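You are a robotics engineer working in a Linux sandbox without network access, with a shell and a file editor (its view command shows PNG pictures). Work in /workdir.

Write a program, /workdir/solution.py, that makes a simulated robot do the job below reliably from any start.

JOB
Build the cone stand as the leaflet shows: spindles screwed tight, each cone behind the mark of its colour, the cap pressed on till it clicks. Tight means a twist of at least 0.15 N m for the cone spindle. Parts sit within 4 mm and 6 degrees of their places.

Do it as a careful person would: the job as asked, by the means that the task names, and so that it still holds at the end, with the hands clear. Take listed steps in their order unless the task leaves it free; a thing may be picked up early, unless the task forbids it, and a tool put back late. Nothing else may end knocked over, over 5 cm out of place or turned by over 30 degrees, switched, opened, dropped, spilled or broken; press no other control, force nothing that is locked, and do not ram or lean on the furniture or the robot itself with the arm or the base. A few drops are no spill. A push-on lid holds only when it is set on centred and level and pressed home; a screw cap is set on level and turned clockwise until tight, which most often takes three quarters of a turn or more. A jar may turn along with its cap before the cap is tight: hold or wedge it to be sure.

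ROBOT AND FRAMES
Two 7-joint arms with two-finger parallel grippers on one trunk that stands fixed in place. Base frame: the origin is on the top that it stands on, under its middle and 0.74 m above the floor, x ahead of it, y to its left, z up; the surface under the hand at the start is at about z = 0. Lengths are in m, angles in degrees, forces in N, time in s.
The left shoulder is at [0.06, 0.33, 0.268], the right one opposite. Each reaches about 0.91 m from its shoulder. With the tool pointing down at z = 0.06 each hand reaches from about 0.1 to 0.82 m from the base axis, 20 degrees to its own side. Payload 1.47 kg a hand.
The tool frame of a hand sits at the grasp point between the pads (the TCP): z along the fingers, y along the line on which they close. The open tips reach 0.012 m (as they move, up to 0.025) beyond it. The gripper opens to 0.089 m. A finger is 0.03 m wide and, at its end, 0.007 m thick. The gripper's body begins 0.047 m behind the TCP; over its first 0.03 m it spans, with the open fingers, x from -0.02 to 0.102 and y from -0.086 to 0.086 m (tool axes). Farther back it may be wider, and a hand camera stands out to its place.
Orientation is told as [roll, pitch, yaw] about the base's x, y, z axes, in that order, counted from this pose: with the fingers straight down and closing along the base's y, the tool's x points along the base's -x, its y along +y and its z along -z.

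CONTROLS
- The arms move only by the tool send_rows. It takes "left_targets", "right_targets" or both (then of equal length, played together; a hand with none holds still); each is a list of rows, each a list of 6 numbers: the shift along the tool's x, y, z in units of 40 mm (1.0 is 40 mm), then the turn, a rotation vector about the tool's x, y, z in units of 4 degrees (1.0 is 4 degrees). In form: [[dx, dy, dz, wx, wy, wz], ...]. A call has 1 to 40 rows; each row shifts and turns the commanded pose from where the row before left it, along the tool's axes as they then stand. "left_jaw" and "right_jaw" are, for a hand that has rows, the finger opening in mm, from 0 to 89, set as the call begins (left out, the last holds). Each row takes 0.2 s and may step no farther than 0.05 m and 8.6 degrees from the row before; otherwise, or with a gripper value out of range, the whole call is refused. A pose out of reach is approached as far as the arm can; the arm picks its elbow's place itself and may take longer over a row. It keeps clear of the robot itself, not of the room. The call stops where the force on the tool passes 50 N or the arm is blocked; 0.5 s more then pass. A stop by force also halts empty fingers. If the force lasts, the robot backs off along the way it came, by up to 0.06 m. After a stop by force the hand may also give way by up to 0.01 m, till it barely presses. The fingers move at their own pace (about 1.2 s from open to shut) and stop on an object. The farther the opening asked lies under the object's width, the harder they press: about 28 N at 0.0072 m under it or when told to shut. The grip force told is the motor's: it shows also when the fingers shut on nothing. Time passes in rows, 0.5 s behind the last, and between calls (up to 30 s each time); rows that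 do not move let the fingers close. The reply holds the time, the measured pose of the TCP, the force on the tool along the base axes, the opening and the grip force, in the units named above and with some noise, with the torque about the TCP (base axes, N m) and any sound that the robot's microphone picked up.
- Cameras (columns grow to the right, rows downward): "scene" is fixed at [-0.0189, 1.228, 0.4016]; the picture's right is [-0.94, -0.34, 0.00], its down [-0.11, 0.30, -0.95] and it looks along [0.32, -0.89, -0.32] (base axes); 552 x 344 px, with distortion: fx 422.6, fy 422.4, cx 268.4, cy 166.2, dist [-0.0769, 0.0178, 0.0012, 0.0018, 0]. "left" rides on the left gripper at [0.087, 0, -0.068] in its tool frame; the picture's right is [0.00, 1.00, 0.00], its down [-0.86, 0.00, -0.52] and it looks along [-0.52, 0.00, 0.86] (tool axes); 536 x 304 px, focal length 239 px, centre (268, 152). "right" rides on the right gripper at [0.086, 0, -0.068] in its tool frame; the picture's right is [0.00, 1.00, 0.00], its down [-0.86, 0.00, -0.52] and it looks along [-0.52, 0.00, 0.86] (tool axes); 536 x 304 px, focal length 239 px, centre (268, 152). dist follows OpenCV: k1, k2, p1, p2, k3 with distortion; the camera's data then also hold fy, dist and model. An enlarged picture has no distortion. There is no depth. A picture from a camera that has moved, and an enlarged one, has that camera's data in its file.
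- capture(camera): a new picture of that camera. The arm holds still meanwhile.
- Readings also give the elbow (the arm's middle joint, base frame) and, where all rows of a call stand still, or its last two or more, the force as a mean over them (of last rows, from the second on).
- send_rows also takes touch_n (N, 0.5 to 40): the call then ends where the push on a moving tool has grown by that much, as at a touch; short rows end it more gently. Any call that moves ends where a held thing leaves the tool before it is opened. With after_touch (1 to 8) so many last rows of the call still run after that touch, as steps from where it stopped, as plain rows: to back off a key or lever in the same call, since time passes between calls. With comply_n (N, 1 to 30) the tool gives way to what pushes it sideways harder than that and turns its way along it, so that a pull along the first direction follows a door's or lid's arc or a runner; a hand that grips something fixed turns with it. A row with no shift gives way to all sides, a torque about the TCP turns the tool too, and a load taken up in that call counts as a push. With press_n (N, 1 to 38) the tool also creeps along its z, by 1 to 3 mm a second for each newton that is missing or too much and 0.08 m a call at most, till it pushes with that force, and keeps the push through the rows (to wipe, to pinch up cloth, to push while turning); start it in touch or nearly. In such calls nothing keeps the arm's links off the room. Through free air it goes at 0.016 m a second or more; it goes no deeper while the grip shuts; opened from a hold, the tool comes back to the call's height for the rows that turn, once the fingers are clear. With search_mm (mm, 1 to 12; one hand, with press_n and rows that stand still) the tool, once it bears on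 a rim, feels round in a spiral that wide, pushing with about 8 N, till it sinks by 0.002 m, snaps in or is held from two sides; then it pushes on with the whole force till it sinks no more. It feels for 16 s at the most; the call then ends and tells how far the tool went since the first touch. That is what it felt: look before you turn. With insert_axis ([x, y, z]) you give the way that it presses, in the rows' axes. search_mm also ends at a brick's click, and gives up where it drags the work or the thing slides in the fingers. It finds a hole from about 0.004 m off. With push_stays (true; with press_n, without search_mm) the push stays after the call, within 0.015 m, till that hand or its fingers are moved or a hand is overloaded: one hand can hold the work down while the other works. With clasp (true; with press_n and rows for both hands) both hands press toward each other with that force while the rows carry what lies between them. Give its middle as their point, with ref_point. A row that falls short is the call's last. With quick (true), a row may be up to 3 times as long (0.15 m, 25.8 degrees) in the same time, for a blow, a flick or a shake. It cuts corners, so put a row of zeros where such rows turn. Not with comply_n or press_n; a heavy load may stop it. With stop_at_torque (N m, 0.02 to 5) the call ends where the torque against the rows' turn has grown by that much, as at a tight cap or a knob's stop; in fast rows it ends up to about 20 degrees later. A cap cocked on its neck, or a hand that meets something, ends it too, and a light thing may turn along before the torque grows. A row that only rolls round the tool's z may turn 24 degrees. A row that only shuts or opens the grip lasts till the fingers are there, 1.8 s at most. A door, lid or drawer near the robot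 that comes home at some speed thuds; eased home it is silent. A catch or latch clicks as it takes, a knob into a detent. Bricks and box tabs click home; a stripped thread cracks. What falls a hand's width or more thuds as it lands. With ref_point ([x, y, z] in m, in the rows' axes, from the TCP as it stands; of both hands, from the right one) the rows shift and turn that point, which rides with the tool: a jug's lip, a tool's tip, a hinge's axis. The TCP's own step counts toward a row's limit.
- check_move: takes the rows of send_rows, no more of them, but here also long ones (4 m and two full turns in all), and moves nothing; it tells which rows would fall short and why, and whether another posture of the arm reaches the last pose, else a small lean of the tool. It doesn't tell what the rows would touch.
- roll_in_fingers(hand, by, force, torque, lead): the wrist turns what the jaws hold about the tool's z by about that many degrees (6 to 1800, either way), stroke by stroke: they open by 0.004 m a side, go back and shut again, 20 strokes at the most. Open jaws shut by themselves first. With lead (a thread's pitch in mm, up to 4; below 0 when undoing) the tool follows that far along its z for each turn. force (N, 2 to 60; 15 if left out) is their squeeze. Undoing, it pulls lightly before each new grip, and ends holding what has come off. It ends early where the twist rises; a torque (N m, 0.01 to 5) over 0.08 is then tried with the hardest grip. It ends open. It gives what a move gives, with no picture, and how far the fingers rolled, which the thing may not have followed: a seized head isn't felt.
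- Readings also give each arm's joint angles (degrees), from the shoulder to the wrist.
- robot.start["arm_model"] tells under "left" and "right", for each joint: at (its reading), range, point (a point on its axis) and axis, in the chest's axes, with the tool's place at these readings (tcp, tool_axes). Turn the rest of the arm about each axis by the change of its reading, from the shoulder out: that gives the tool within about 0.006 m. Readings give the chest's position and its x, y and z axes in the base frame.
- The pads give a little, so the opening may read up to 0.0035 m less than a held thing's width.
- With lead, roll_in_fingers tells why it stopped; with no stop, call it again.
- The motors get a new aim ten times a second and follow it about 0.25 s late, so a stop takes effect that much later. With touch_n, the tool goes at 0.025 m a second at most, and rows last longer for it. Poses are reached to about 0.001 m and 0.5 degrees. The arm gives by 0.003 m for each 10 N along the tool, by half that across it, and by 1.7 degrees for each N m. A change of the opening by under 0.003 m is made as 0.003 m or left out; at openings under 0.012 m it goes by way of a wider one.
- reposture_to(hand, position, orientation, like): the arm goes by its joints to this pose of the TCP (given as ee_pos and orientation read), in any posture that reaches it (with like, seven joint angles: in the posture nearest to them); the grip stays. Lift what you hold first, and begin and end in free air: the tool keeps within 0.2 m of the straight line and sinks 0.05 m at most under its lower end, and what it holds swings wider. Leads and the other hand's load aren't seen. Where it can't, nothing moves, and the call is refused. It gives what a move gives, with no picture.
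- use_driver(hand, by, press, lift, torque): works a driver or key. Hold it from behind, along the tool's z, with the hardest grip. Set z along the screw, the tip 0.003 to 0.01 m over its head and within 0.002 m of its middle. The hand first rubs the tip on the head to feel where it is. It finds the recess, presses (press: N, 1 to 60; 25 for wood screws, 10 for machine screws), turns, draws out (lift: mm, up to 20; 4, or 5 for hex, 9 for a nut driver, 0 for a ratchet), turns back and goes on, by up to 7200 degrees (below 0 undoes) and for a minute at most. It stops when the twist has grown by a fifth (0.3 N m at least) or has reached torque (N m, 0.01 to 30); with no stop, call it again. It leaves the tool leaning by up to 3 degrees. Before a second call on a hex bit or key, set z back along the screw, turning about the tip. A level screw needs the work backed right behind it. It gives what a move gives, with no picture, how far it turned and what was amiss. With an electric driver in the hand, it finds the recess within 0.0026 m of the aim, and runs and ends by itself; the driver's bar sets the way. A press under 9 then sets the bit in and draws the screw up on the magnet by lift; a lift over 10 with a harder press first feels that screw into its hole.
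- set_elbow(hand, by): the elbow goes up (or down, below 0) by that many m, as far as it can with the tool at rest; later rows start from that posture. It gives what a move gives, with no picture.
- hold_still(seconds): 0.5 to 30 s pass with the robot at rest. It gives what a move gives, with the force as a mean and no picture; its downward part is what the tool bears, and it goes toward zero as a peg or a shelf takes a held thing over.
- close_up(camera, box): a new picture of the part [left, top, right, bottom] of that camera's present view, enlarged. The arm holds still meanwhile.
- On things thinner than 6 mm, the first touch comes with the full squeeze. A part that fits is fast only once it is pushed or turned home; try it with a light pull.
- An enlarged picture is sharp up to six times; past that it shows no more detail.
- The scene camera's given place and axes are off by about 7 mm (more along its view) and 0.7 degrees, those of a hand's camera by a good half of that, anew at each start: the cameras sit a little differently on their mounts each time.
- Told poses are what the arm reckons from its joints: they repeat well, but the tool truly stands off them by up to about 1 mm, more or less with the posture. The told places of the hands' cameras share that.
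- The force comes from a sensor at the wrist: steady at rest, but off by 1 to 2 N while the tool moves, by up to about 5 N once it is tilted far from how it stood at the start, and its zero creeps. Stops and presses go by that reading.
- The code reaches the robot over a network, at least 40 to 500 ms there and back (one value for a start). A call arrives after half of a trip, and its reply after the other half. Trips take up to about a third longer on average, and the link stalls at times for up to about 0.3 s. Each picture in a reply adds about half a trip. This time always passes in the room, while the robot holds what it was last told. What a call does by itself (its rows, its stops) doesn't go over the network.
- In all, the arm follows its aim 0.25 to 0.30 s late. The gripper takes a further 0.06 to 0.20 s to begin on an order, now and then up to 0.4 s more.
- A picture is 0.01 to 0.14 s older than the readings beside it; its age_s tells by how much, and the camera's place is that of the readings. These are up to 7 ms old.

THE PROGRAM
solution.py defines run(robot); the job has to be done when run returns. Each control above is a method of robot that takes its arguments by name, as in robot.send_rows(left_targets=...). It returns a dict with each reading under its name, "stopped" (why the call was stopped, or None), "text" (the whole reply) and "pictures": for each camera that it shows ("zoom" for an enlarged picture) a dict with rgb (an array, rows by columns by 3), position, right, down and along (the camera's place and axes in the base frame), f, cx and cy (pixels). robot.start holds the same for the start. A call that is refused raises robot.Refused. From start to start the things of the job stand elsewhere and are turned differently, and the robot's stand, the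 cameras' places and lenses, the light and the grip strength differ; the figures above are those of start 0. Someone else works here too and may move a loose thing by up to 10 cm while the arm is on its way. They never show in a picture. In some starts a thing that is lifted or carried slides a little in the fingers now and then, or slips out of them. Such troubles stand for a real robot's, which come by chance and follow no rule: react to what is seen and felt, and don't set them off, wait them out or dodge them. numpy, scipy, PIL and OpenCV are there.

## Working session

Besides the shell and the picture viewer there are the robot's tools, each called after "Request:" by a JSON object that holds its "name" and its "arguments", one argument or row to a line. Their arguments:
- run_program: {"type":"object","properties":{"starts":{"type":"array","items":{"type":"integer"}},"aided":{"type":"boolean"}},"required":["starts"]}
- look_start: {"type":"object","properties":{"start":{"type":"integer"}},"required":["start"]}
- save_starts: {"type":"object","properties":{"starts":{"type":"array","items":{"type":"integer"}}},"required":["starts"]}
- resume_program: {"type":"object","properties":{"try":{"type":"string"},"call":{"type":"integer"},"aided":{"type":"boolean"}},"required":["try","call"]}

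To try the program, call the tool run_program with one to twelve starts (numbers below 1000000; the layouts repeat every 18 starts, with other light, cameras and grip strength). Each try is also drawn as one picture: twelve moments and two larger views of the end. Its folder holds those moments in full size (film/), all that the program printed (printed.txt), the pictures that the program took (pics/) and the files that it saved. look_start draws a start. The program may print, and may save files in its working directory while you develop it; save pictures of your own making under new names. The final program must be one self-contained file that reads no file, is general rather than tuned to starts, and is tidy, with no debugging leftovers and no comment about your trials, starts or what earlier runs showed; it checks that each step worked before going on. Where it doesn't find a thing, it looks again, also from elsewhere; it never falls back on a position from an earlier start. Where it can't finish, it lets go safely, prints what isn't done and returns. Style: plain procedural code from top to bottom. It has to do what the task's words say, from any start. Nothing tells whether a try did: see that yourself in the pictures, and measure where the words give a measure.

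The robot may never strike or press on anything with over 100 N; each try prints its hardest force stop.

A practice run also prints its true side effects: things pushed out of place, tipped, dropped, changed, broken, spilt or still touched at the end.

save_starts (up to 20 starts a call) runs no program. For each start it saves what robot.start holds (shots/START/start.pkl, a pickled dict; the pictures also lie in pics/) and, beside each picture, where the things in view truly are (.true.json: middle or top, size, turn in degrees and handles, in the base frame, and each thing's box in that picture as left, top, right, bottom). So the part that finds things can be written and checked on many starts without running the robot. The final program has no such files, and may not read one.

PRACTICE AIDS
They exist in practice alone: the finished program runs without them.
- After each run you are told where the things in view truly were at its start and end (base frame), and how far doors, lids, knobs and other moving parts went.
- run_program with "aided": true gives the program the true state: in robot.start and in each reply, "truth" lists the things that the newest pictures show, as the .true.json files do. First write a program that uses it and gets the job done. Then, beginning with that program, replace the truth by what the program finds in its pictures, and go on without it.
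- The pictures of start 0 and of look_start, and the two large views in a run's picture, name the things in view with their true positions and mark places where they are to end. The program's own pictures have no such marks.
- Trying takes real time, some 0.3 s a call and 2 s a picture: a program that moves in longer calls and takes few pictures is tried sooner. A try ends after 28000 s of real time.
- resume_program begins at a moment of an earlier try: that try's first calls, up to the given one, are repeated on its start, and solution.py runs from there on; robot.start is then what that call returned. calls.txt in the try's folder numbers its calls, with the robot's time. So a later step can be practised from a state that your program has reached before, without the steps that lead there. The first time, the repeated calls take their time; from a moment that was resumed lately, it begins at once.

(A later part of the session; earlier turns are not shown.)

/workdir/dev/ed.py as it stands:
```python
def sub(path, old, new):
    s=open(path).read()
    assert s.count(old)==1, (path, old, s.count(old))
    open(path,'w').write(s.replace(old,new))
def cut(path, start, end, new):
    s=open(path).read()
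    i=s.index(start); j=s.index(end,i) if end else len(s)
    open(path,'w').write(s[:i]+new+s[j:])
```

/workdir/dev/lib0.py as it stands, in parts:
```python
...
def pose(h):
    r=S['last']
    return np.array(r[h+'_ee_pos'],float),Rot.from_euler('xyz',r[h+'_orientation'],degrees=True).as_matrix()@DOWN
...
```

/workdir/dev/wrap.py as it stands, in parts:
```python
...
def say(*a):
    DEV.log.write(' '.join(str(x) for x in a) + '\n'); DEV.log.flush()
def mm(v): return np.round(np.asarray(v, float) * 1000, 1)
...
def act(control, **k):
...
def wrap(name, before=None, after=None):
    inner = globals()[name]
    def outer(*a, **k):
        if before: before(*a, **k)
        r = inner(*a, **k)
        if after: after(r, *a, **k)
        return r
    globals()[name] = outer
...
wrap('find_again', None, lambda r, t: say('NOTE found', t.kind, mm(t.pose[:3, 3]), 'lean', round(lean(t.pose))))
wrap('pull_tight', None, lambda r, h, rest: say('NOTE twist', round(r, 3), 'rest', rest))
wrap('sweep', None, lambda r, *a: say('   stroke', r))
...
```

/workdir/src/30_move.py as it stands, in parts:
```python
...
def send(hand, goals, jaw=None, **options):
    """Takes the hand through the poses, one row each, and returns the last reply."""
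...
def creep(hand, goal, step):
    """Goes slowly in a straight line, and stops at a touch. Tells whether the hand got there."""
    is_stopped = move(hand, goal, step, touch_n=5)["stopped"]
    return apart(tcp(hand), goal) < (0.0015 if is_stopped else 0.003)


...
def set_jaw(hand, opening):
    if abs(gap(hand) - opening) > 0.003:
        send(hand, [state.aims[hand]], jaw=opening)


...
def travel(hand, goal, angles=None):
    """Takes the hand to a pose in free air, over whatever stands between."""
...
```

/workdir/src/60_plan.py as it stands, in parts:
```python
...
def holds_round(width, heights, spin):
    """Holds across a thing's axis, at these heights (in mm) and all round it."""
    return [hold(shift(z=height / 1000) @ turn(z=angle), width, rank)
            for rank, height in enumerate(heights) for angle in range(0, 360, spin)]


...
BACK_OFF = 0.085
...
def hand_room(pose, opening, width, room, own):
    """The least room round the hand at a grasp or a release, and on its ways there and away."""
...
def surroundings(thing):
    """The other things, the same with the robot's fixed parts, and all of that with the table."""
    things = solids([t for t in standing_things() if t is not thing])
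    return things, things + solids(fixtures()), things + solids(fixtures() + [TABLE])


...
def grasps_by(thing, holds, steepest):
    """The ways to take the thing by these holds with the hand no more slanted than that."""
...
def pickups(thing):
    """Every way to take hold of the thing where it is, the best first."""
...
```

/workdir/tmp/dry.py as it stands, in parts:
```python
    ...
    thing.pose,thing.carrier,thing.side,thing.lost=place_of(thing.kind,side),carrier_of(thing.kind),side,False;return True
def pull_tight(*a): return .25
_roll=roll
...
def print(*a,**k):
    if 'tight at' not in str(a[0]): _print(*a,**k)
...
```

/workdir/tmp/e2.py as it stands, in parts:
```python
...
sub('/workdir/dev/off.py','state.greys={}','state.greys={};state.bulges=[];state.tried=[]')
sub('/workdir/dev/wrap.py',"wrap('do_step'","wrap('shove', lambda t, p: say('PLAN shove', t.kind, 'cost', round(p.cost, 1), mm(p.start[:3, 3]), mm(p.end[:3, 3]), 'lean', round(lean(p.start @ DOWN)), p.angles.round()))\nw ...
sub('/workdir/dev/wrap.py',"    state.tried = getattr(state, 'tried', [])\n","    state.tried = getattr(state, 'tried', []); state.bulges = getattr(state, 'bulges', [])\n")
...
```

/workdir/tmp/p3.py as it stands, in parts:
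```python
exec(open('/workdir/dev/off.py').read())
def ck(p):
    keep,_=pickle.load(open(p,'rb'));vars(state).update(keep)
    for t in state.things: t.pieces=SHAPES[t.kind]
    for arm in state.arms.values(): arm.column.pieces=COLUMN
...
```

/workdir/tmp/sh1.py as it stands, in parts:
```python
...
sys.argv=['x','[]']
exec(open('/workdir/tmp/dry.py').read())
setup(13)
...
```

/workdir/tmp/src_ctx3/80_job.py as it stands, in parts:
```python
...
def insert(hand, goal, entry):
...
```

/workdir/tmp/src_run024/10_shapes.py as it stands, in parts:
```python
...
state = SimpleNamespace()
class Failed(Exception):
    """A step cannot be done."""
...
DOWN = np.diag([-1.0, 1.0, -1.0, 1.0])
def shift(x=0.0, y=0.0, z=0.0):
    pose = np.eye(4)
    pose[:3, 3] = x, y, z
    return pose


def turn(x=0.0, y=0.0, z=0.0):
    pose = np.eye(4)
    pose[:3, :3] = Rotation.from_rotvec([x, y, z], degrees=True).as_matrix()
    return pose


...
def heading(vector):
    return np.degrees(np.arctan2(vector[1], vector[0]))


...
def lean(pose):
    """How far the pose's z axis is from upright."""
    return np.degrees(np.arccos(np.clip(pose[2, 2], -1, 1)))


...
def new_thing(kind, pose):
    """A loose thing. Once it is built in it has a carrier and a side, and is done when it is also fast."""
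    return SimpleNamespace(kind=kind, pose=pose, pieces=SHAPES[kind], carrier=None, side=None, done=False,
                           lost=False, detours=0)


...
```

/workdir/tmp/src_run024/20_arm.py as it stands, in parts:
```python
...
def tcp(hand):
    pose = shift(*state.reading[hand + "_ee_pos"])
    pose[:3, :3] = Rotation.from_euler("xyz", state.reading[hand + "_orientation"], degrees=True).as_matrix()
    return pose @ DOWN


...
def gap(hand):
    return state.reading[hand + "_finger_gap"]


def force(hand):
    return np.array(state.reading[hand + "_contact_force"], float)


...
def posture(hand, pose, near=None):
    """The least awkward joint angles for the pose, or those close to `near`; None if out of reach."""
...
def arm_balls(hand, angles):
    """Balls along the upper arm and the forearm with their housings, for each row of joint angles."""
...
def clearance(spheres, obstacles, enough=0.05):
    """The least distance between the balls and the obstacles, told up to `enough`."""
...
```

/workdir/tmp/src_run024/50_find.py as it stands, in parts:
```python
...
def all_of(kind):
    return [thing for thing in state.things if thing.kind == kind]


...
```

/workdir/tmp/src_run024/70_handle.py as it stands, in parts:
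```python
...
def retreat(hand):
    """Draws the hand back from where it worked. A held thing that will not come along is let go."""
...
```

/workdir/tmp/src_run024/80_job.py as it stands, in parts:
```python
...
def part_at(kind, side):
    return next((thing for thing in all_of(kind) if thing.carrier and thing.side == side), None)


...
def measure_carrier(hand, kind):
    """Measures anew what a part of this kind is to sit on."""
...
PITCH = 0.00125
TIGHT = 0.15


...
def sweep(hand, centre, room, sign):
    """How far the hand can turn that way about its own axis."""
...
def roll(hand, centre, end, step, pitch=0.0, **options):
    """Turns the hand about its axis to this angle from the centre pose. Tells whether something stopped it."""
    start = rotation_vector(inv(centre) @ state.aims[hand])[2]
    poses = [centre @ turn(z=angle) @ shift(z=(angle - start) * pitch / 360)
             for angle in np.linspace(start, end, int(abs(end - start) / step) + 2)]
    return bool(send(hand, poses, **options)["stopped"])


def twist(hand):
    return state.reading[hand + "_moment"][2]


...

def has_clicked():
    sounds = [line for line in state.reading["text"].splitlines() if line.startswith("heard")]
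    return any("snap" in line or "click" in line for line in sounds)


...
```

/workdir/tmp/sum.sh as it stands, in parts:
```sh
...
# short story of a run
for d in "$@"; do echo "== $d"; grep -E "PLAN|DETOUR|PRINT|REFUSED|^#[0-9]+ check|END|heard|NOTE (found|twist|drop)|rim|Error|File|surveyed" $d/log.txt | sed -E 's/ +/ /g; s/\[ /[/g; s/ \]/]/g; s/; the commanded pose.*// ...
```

```bash
cd /workdir && for s in 118 113 109; do echo == $s; n=$(grep -n "tight at" runs/024_start$s/log.txt | head -1 | cut -d: -f1); sed -n "$((n-62)),${n}p" runs/024_start$s/log.txt | sed -E 's/.*\{(.*)\} p\[.* ([0-9.]+) *\] F\[.*\] M\[.*, .*, (.*)\] g([0-9.]+) q\[.* (-?[0-9]+)\](.{0,20}).*/\1 z\2 M\3 g\4 q\5\6;/; s/targets: //' | tr '\n' ' ' | sed 's/  */ /g' | cut -c1-2600; echo; done; grep -h "" runs/024_start109/calls.txt | head -3
```

```text
== 118
11 z122.2 M-0.01 g28.0 q-95 ; seconds: 0.5 z122.2 M-0.01 g28.0 q-95 ; 1, jaw: 0.0 z122.2 M0.0 g18.4 q-95 ; 17, stop_at_torque: 0.1 z122.1 M0.01 g18.4 q-93 STOP stopped in row; 1, jaw: 28.0 z122. M-0.01 g28.0 q-93 ; 2 z118.7 M0.0 g28.0 q-95 ; seconds: 0.5 z118.7 M-0.01 g28.0 q-95 ; 1, jaw: 0.0 z118.7 M-0.01 g18.8 q-95 ; 1 z118.7 M0.01 g18.8 q-93 ; 1 z118.7 M0.02 g18.8 q-90 ; 1 z118.6 M0.01 g18.8 q-87 ; 1 z118.6 M0.01 g18.8 q-85 ; 1 z118.6 M0.01 g18.8 q-82 ; 1 z118.6 M0.02 g18.8 q-80 ; 1 z118.6 M0.01 g18.8 q-77 ; 1 z118.6 M0.01 g18.8 q-74 ; 1 z118.6 M0.02 g18.8 q-72 ; 1 z118.6 M0.01 g18.8 q-69 ; 1 z118.6 M0.01 g18.8 q-66 ; 1 z118.6 M0.01 g18.8 q-64 ; 1 z118.5 M0.01 g18.8 q-61 ; 1 z118.5 M0.03 g18.8 q-58 ; NOTE twist 0.03 rest -0.01 1, jaw: 28.0 z118.5 M0.0 g28.4 q-58 ; 3 z119.7 M-0.01 g28.4 q-95 ; seconds: 0.5 z118.9 M-0.01 g28.4 q-95 ; 1, jaw: 0.0 z118.8 M0.0 g18.8 q-95 ; 17, stop_at_torque: 0.1 z118.2 M-0.03 g18.8 q100 ; 1, jaw: 28.0 z117.1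 M-0.01 g28.4 q100 ; 11 z119.8 M-0.01 g28.4 q-95 ; seconds: 0.5 z119.9 M-0.01 g28.4 q-95 ; 1, jaw: 0.0 z120. M-0.03 g18.4 q-95 ; 17, stop_at_torque: 0.1 z119.2 M0.02 g18.4 q100 ; 1, jaw: 28.0 z119.9 M0.0 g28.0 q100 ; 11 z120.2 M0.0 g28.0 q-95 ; seconds: 0.5 z120.3 M0.0 g28.0 q-95 ; 1, jaw: 0.0 z120.2 M0.02 g18.4 q-95 ; 17, stop_at_torque: 0.1 z119.5 M0.01 g18.4 q100 ; 1, jaw: 28.0 z120.4 M0.0 g28.0 q100 ; 11 z121.5 M-0.01 g28.0 q-95 ; seconds: 0.5 z121.1 M-0.01 g28.0 q-95 ; 1, jaw: 0.0 z121.1 M-0.01 g18.0 q-95 ; 17, stop_at_torque: 0.1 z120.4 M-0.03 g18.0 q100 ; 1, jaw: 28.0 z121.4 M-0.01 g27.6 q100 ; 11 z118.7 M-0.01 g27.6 q-96 ; seconds: 0.5 z118.7 M-0.01 g27.6 q-95 ; 1, jaw: 0.0 z118.6 M-0.01 g18.4 q-95 ; 17, stop_at_torque: 0.1 z117.8 M0.03 g18.4 q100 ; 1, jaw: 28.0 z118.8 M0.0 g28.0 q100 ; 11 z119.4 M0.0 g28.0 q-96 ; seconds: 0.5 z119.4 M0.01 g28.0 q-95 ; 1, jaw: 0.0 z119.3 M-0.02 g18.0 q-95 ; 17, stop_at_torque: 0.1 z119.1 M-0.24 g18.0 q28 STOP stopped in row; 1, jaw: 28.0 z119.1 M0.0 g28.0 q28 ; 8 z118.7 M0.0 g28.0 q-96 ; seconds: 0.5 z118.6 M0.0 g28.0 q-96 ; 1, jaw: 0.0 z118.7 M-0.05 g18.0 q-96 ; 1 z118.7 M0.23 g18.0 q-94 ; 1 z118.7 M0.3 g18.4 q-92 ; 1 z118.7 M0.3 g18.4 q-89 ; NOTE twist 0.3 rest 0.0 1, jaw: 28.0 z118.7 M0.0 g28.0 q-88 ; PRINT The spindle is tight at 0.30 N m. 

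== 113
3 z118.7 M-0.01 g28.1 q102 ; seconds: 0.5 z118.8 M0.0 g28.1 q102 ; 1, jaw: 0.0 z118.7 M-0.01 g18.6 q102 ; 1 z118.7 M0.01 g18.6 q100 ; 1 z118.7 M0.01 g18.6 q97 ; 1 z118.7 M0.01 g18.6 q95 ; 1 z118.7 M0.02 g18.6 q92 ; 1 z118.7 M0.02 g18.6 q90 ; 1 z118.7 M0.02 g18.6 q87 ; 1 z118.6 M0.02 g18.6 q84 ; 1 z118.6 M0.02 g18.6 q82 ; 1 z118.6 M0.02 g18.6 q80 ; 1 z118.6 M0.01 g18.6 q77 ; 1 z118.6 M0.02 g18.6 q74 ; 1 z118.6 M0.01 g18.6 q72 ; 1 z118.6 M0.02 g18.6 q69 ; 1 z118.6 M0.03 g18.6 q67 ; NOTE twist 0.02 rest 0.0 1, jaw: 28.0 z118.5 M0.0 g28.5 q67 ; 3 z118.8 M-0.01 g28.5 q103 ; seconds: 0.5 z118.8 M0.0 g28.5 q103 ; 1, jaw: 0.0 z118.8 M0.01 g18.2 q103 ; 17, stop_at_torque: 0.1 z118.1 M-0.03 g18.2 q-84 ; 1, jaw: 28.0 z118.9 M0.0 g28.5 q-84 ; 11 z119.4 M-0.01 g28.5 q102 ; seconds: 0.5 z119.4 M-0.01 g28.5 q102 ; 1, jaw: 0.0 z119.4 M0.0 g18.2 q102 ; 17, stop_at_torque: 0.1 z118.8 M-0.03 g18.2 q-85 ; 1, jaw: 28.0 z117.6 M-0.01 g28.1 q-85 ; 11 z120.9 M-0.01 g28.1 q102 ; seconds: 0.5 z120.8 M0.0 g28.1 q102 ; 1, jaw: 0.0 z120.7 M-0.01 g18.2 q102 ; 17, stop_at_torque: 0.1 z119.8 M0.02 g18.2 q-85 ; 1, jaw: 28.0 z119.7 M-0.01 g28.1 q-85 ; 11 z121.4 M-0.01 g28.1 q102 ; seconds: 0.5 z121.4 M-0.01 g28.1 q102 ; 1, jaw: 0.0 z121.4 M-0.01 g17.9 q102 ; 17, stop_at_torque: 0.1 z120.4 M0.02 g17.9 q-85 ; 1, jaw: 28.0 z121.2 M-0.01 g28.1 q-85 ; 11 z119.1 M-0.01 g28.1 q103 ; seconds: 0.5 z119. M-0.01 g28.1 q103 ; 1, jaw: 0.0 z119.1 M-0.01 g17.9 q103 ; 17, stop_at_torque: 0.1 z118.4 M0.02 g17.9 q-84 ; 1, jaw: 28.0 z118.3 M-0.01 g28.1 q-84 ; 11 z120.2 M0.0 g28.1 q103 ; seconds: 0.5 z120.2 M-0.01 g28.1 q103 ; 1, jaw: 0.0 z120.2 M0.02 g17.9 q103 ; 17, stop_at_torque: 0.1 z119.9 M-0.11 g17.9 q7 STOP stopped in row; 1, jaw: 28.0 z119.8 M-0.01 g28.1 q7 ; 6 z118.6 M-0.01 g28.1 q104 ; seconds: 0.5 z118.5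 M-0.01 g28.1 q104 ; 1, jaw: 0.0 z118.4 M0.07 g18.2 q104 ; 1 z118.4 M0.06 g18.2 q102 ; 1 z118.4 M0.11 g18.2 q99 ; 1 z118.5 M0.16 g17.9 q96 ; 1 z118.6 M0.16 g17.9 q94 ; 1 z118.6 M0.18 g17.9 q91 ; 1 z118.7 M0.22 g17.9 q89 ; 1 z118.8 M0.24 g17.9 q86 ; 1 z118.8 M0.25 g18.2 q84 ; NOTE twist 0.25 rest -0.01 1, jaw: 28.0 z118.5 M-0.01 g27.7 q83 ; PRINT The spindle is tight at 0.25 N m. 

== 109
seconds: 0.5 z120.3 M0.01 g28.5 q97 ; 1, jaw: 0.0 z120.2 M0.01 g18.2 q97 ; 17, stop_at_torque: 0.1 z119.5 M-0.01 g18.2 q-96 ; 1, jaw: 28.0 z118. M0.01 g28.1 q-96 ; 11 z120.7 M0.01 g28.1 q97 ; seconds: 0.5 z120.7 M0.01 g28.1 q97 ; 1, jaw: 0.0 z120.7 M0.02 g18.2 q97 ; 17, stop_at_torque: 0.1 z120. M-0.02 g18.2 q-96 ; 1, jaw: 28.0 z121. M0.01 g28.1 q-96 ; 11 z121.4 M0.01 g28.1 q97 ; seconds: 0.5 z121.5 M0.01 g28.1 q97 ; 1, jaw: 0.0 z121.5 M-0.01 g17.9 q97 ; 17, stop_at_torque: 0.1 z120.8 M0.02 g17.9 q-96 ; 1, jaw: 28.0 z120.8 M0.0 g28.1 q-97 ; 11 z122.4 M0.01 g28.1 q98 ; seconds: 0.5 z122.4 M0.01 g28.1 q97 ; 1, jaw: 0.0 z122.4 M0.02 g17.9 q97 ; 17, stop_at_torque: 0.1 z121.3 M0.02 g17.9 q-97 ; 1, jaw: 28.0 z121.2 M0.0 g28.1 q-97 ; 11 z116.8 M0.01 g28.1 q98 ; seconds: 0.5 z116.6 M0.02 g28.1 q98 ; 1, jaw: 0.0 z117. M0.01 g18.2 q98 ; 17, stop_at_torque: 0.1 z116.7 M-0.03 g18.2 q-28 STOP stopped in row; 1, jaw: 28.0 z116.8 M0.01 g28.5 q-28 ; 8 z118.5 M0.0 g28.5 q98 ; seconds: 0.5 z118.3 M0.01 g28.5 q98 ; 1, jaw: 0.0 z118.3 M-0.05 g17.9 q98 ; 1 z118.3 M0.1 g17.9 q96 ; 1 z118.3 M0.13 g17.9 q93 ; 1 z118.3 M0.16 g17.9 q90 ; 1 z118.3 M0.17 g18.2 q88 ; 1 z118.3 M0.19 g18.2 q85 ; 1 z118.4 M0.15 g18.2 q82 ; 1 z118.4 M0.09 g18.2 q80 ; 1 z118.5 M0.12 g17.9 q77 ; 1 z118.5 M0.15 g17.9 q75 ; 1 z118.5 M0.15 g17.9 q72 ; 1 z118.6 M0.18 g18.2 q69 ; 1 z118.6 M0.15 g18.2 q67 ; 1 z118.7 M0.11 g18.2 q64 ; 1 z118.7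 M0.11 g17.9 q62 ; NOTE twist 0.17 rest 0.01 1, jaw: 28.0 z118.6 M0.0 g28.1 q61 ; 3 z118.4 M0.0 g28.1 q98 ; seconds: 0.5 z118.3 M0.0 g28.1 q98 ; 1, jaw: 0.0 z118.2 M0.01 g18.2 q98 ; 1 z118.3 M0.1 g18.2 q96 ; 1 z118.4 M0.12 g17.9 q93 ; 1 z118.6 M0.13 g17.9 q91 ; 1 z118.7 M0.14 g17.9 q88 ; 1 z118.8 M0.16 g17.9 q86 ; 1 z118.9 M0.15 g18.2 q83 ; 1 z119. M0.12 g17.9 q80 ; 1 z119.2 M0.09 g17.9 q77 ; 1 z119.4 M0.13 g17.9 q74 ; 1 z119.4 M0.07 g17.9 q72 ; 1 z119.4 M0.18 g17.9 q69 ; 1 z119.4 M0.18 g17.9 q67 ; 1 z119.4 M0.16 g17.9 q64 ; 1 z119.4 M0.12 g17.9 q61 ; NOTE twist 0.18 rest 0.0 1, jaw: 28.0 z118.5 M0.0 g28.1 q61 ; PRINT The spindle is tight at 0.18 N m. 

1 1.3 s send_rows
2 2.7 s send_rows
3 6.6 s reposture_to
```

```bash
cd /workdir && cat > tmp/e1.py <<'EOF'
import sys; sys.path.insert(0,'/workdir/dev')
from ed import *
J='/workdir/src/80_job.py'
cut(J,'def twist(hand):','def has_clicked(','''def twist(hand, spindle):
    """The moment on the hand about the spindle's axis."""
    return state.reading[hand + "_moment"][2] + np.cross((tcp(hand) - spindle.pose)[:3, 3], force(hand))[2]


def turned_with(spindle, pose, angle):
    """The pose as it goes round clockwise with the spindle."""
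    return spindle.pose @ turn(z=-angle) @ inv(spindle.pose) @ pose


def reach_for(spindle, pickup):
    """Brings the open fingers round a spindle that is on its stud."""
    hand = state.main
    state.tried.append(spindle.pose @ pickup.grasp)
    travel(hand, spindle.pose @ pickup.grasp @ shift(z=-BACK_OFF), pickup.angles)
    set_jaw(hand, pickup.opening)
    measure_carrier(hand, "spindle")
    state.retreats[hand] = tcp(hand)
    if not creep(hand, spindle.pose @ pickup.grasp, 0.005):
        raise Failed("the fingers met something on the way to the spindle")


def shut_on(hand, spindle):
    set_jaw(hand, 0)
    if gap(hand) < 0.012:
        spindle.carrier, spindle.lost, spindle.twist = None, True, 0
        raise Failed("the spindle is not between the fingers")


def pull_tight(hand, spindle):
    """Grips the spindle and turns on in small steps. Notes the twist that two of the readings reached."""
    act("hold_still", seconds=0.5)
    rest, twists = twist(hand, spindle), [0, 0]
    shut_on(hand, spindle)
    for _ in range(PULL // 3):
        send(hand, [turned_with(spindle, state.aims[hand], 3)])
        twists = sorted(twists + [twist(hand, spindle) - rest])
        if twists[-2] > 1.6 * TIGHT:
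            break
    spindle.twist = max(spindle.twist, twists[-2])


def leave(hand):
    state.tried.pop()
    state.retreats[hand] = tcp(hand) @ shift(z=-BACK_OFF)
    retreat(hand)
    measure_carrier(hand, "spindle")


def screw_down(spindle):
    """Screws the spindle down from above, stroke by stroke, and pulls it as tight as that grip can."""
    hand = state.main
    pickup = next((pickup for pickup in pickups(spindle) if pickup.tilt == 0), None)
    if not pickup:
        raise Failed("the hand cannot come at the spindle from above")
    reach_for(spindle, pickup)
    centre, spindle.twist, is_down, pulls = spindle.pose @ pickup.grasp, 0, False, 0
    first, last = (sweep(hand, centre, surroundings(spindle)[2], sign) for sign in (-1, 1))
    for _ in range(4000 // (last - first) if last - first > PULL else 0):
        roll(hand, centre, first, 23)
        if is_down:
            pull_tight(hand, spindle)
            is_down = spindle.twist > TIGHT / 2
            pulls += is_down
        else:
            shut_on(hand, spindle)
            is_down = roll(hand, centre, last, 14, PITCH, stop_at_torque=0.1)
        set_jaw(hand, 0.028)
        if spindle.twist > WELL_TIGHT or pulls > 1:
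            return leave(hand)
    raise Failed("the spindle does not screw down")


def pull_by_knurl(spindle):
    """Takes the spindle from the side at its thick end, where the fingers have more leverage, and pulls on."""
    hand = state.main
    things, _, room = surroundings(spindle)
    for pickup in sorted(grasps_by(spindle, holds_round(24, [12], 20), 56), key=lambda pickup: pickup.cost):
        way = [turned_with(spindle, spindle.pose @ pickup.grasp, angle) for angle in range(0, PULL + 1, 10)]
        angles = [posture(hand, pose, pickup.angles) for pose in way]
        if all(a is not None and np.abs(a - pickup.angles).max() < 60 and clearance(arm_balls(hand, a), things) > 0.012
               and hand_room(pose, pickup.opening, pickup.width, room, []) > 0.002 for pose, a in zip(way, angles)):
            reach_for(spindle, pickup)
            pull_tight(hand, spindle)
            set_jaw(hand, pickup.opening)
            return leave(hand)


def tighten(spindle):
    if spindle.twist < 1.1 * TIGHT:
        screw_down(spindle)
        if spindle.twist < WELL_TIGHT:
            pull_by_knurl(spindle)
    if spindle.twist < 1.1 * TIGHT:
        raise Failed("the spindle does not get tight")
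    print("The spindle is tight at %.2f N m." % spindle.twist)


''')
sub(J,'''TIGHT = 0.15
''','''TIGHT, WELL_TIGHT = 0.15, 0.21
PULL = 30
''')
sub('/workdir/src/10_shapes.py','lost=False, detours=0)','lost=False, detours=0, twist=0)')
sub('/workdir/dev/wrap.py',"wrap('pull_tight', None, lambda r, h, rest: say('NOTE twist', round(r, 3), 'rest', rest))","wrap('pull_tight', None, lambda r, h, s: say('NOTE twist', round(s.twist, 3)))\nwrap('reach_for', lambda t, p: say('PLAN reach tilt', p.tilt, 'cost', round(p.cost, 1), p.angles.round()))")
sub('/workdir/tmp/dry.py',"def pull_tight(*a): return .25","def pull_tight(h,s): s.twist=.25 if s.twist>.1 and lean(tcp(h)@DOWN)>5 else .18\n_reach_for=reach_for\ndef reach_for(t,p):\n    if p.tilt: print('   knurl tilt',p.tilt,'cost',round(p.cost,1),mm(p.grasp[:3,3]),p.angles.round())\n    _reach_for(t,p)")
EOF
python3 tmp/e1.py; grep -n "state.tried.pop\|state.tried.append" src/*.py | wc -l
cat > tmp/p5.py <<'EOF'
exec(open('/workdir/tmp/p3.py').read())
def reach_for(t,p): print('   knurl tilt',p.tilt,'cost',round(p.cost,1),'open',p.opening,mm(p.grasp[:3,3]),round(heading((t.pose@p.grasp)[:,2])),p.angles.round())
pull_tight=set_jaw=leave=lambda *a:None
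for s in eval(sys.argv[1]):
    for l in open(f'/workdir/runs/024_start{s}/log.txt'):
        if 'done spindle' in l:
            ck(f'/workdir/runs/024_start{s}/c{int(l.split()[1]):03d}.pkl');t0=time.time()
            done=[t for t in all_of('spindle') if t.carrier];sp=done[0] if len(done)==1 else part_at('spindle',1)
            print(s,mm(sp.pose[:3,3]),end='');pull_by_knurl(sp);print('      ',round(time.time()-t0))
EOF
python3 tmp/p5.py "[108,109,116,118,120,125]"
```

```text
10
108 [224.8 485.3  32. ]   knurl tilt 30 cost 3.6 open 0.04 [-7.4 -6.2 28.8] -50 [ -29.  -38.  -49.  160.   -2.   63. -117.]
       8
108 [225.1 314.6  32. ]   knurl tilt 30 cost 3.7 open 0.04 [ 9.1  3.3 28.8] 110 [ -0. -34.  38. 159.   1.  72. 138.]
       10
109 [224.8 535.5  32. ]   knurl tilt 30 cost 5.6 open 0.04 [-1.7 -9.6 28.8] -10 [ -83.  -40.   -4.  170.   33.   58. -115.]
       8
109 [225. 365.  32.]   knurl tilt 30 cost 3.9 open 0.04 [-9.7  0.  28.8] -90 [ -13.  -41.  -39.  163.   -2.   71. -129.]
       8
116 [224.1 -65.2  32. ]   knurl tilt 30 cost 3.7 open 0.04 [ 1.7  9.6 28.8] 170 [ -55.   31.   95.  137.   -7.   65. -120.]
       8
116 [ 224.2 -235.3   32. ]   knurl tilt 30 cost 3.4 open 0.04 [-9.1 -3.3 28.8] -70 [ 22. -41.  46. 162.   4.  68. 123.]
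       9
118 [205.1 -98.6  32. ]   knurl tilt 30 cost 3.7 open 0.04 [ 9.7  0.  28.8] 135 [  75.  -41.  -52.  162.   -2.   53. -101.]
       9
118 [ 325.2 -219.2   32. ]   knurl tilt 30 cost 3.2 open 0.04 [ 7.4 -6.2 28.8] 95 [ 41. -41. -52. 163.  -2.  50. -96.]
       8
120 [225.9 535.9  32. ]   knurl tilt 30 cost 3.6 open 0.04 [-1.7 -9.6 28.8] -10 [ -83.  -40.   -4.  170.   33.   58. -115.]
       7
120 [225.5 365.   32. ]   knurl tilt 30 cost 3.9 open 0.04 [-9.7  0.  28.8] -90 [ -13.  -41.  -39.  163.   -2.   71. -129.]
       8
125 [224.8 485.   32. ]   knurl tilt 30 cost 3.6 open 0.04 [-7.4 -6.2 28.8] -50 [ -29.  -38.  -49.  160.   -2.   63. -117.]
       8
125 [225.  314.8  32. ]   knurl tilt 30 cost 3.7 open 0.04 [ 9.1  3.3 28.8] 110 [ -0. -34.  38. 159.   1.  72. 138.]
       8
```

```bash
cd /workdir && ls && wc -l src/*.py && cat dev/build.sh
```

```text
dev
pics
runs
shots
solution.py
src
start0
tmp
   211 src/10_shapes.py
   242 src/20_arm.py
   174 src/30_move.py
   222 src/40_vision.py
   147 src/50_find.py
   213 src/55_look.py
   194 src/57_fallen.py
   283 src/60_plan.py
   162 src/70_handle.py
   500 src/80_job.py
  2348 total
#!/bin/bash
# usage: build.sh final | build.sh dev [extra files...]   (RESUME=path for a resumed run)
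cd /workdir
if [ "$1" = final ]; then cat src/*.py > solution.py
else shift; { cat src/*.py; echo "RESUME = '$RESUME'"; cat "$@" /dev/null; cat dev/wrap.py; cat dev/post.py 2>/dev/null; } > solution.py; fi
python3 -c "import ast;ast.parse(open('/workdir/solution.py').read())" && wc -l solution.py
```

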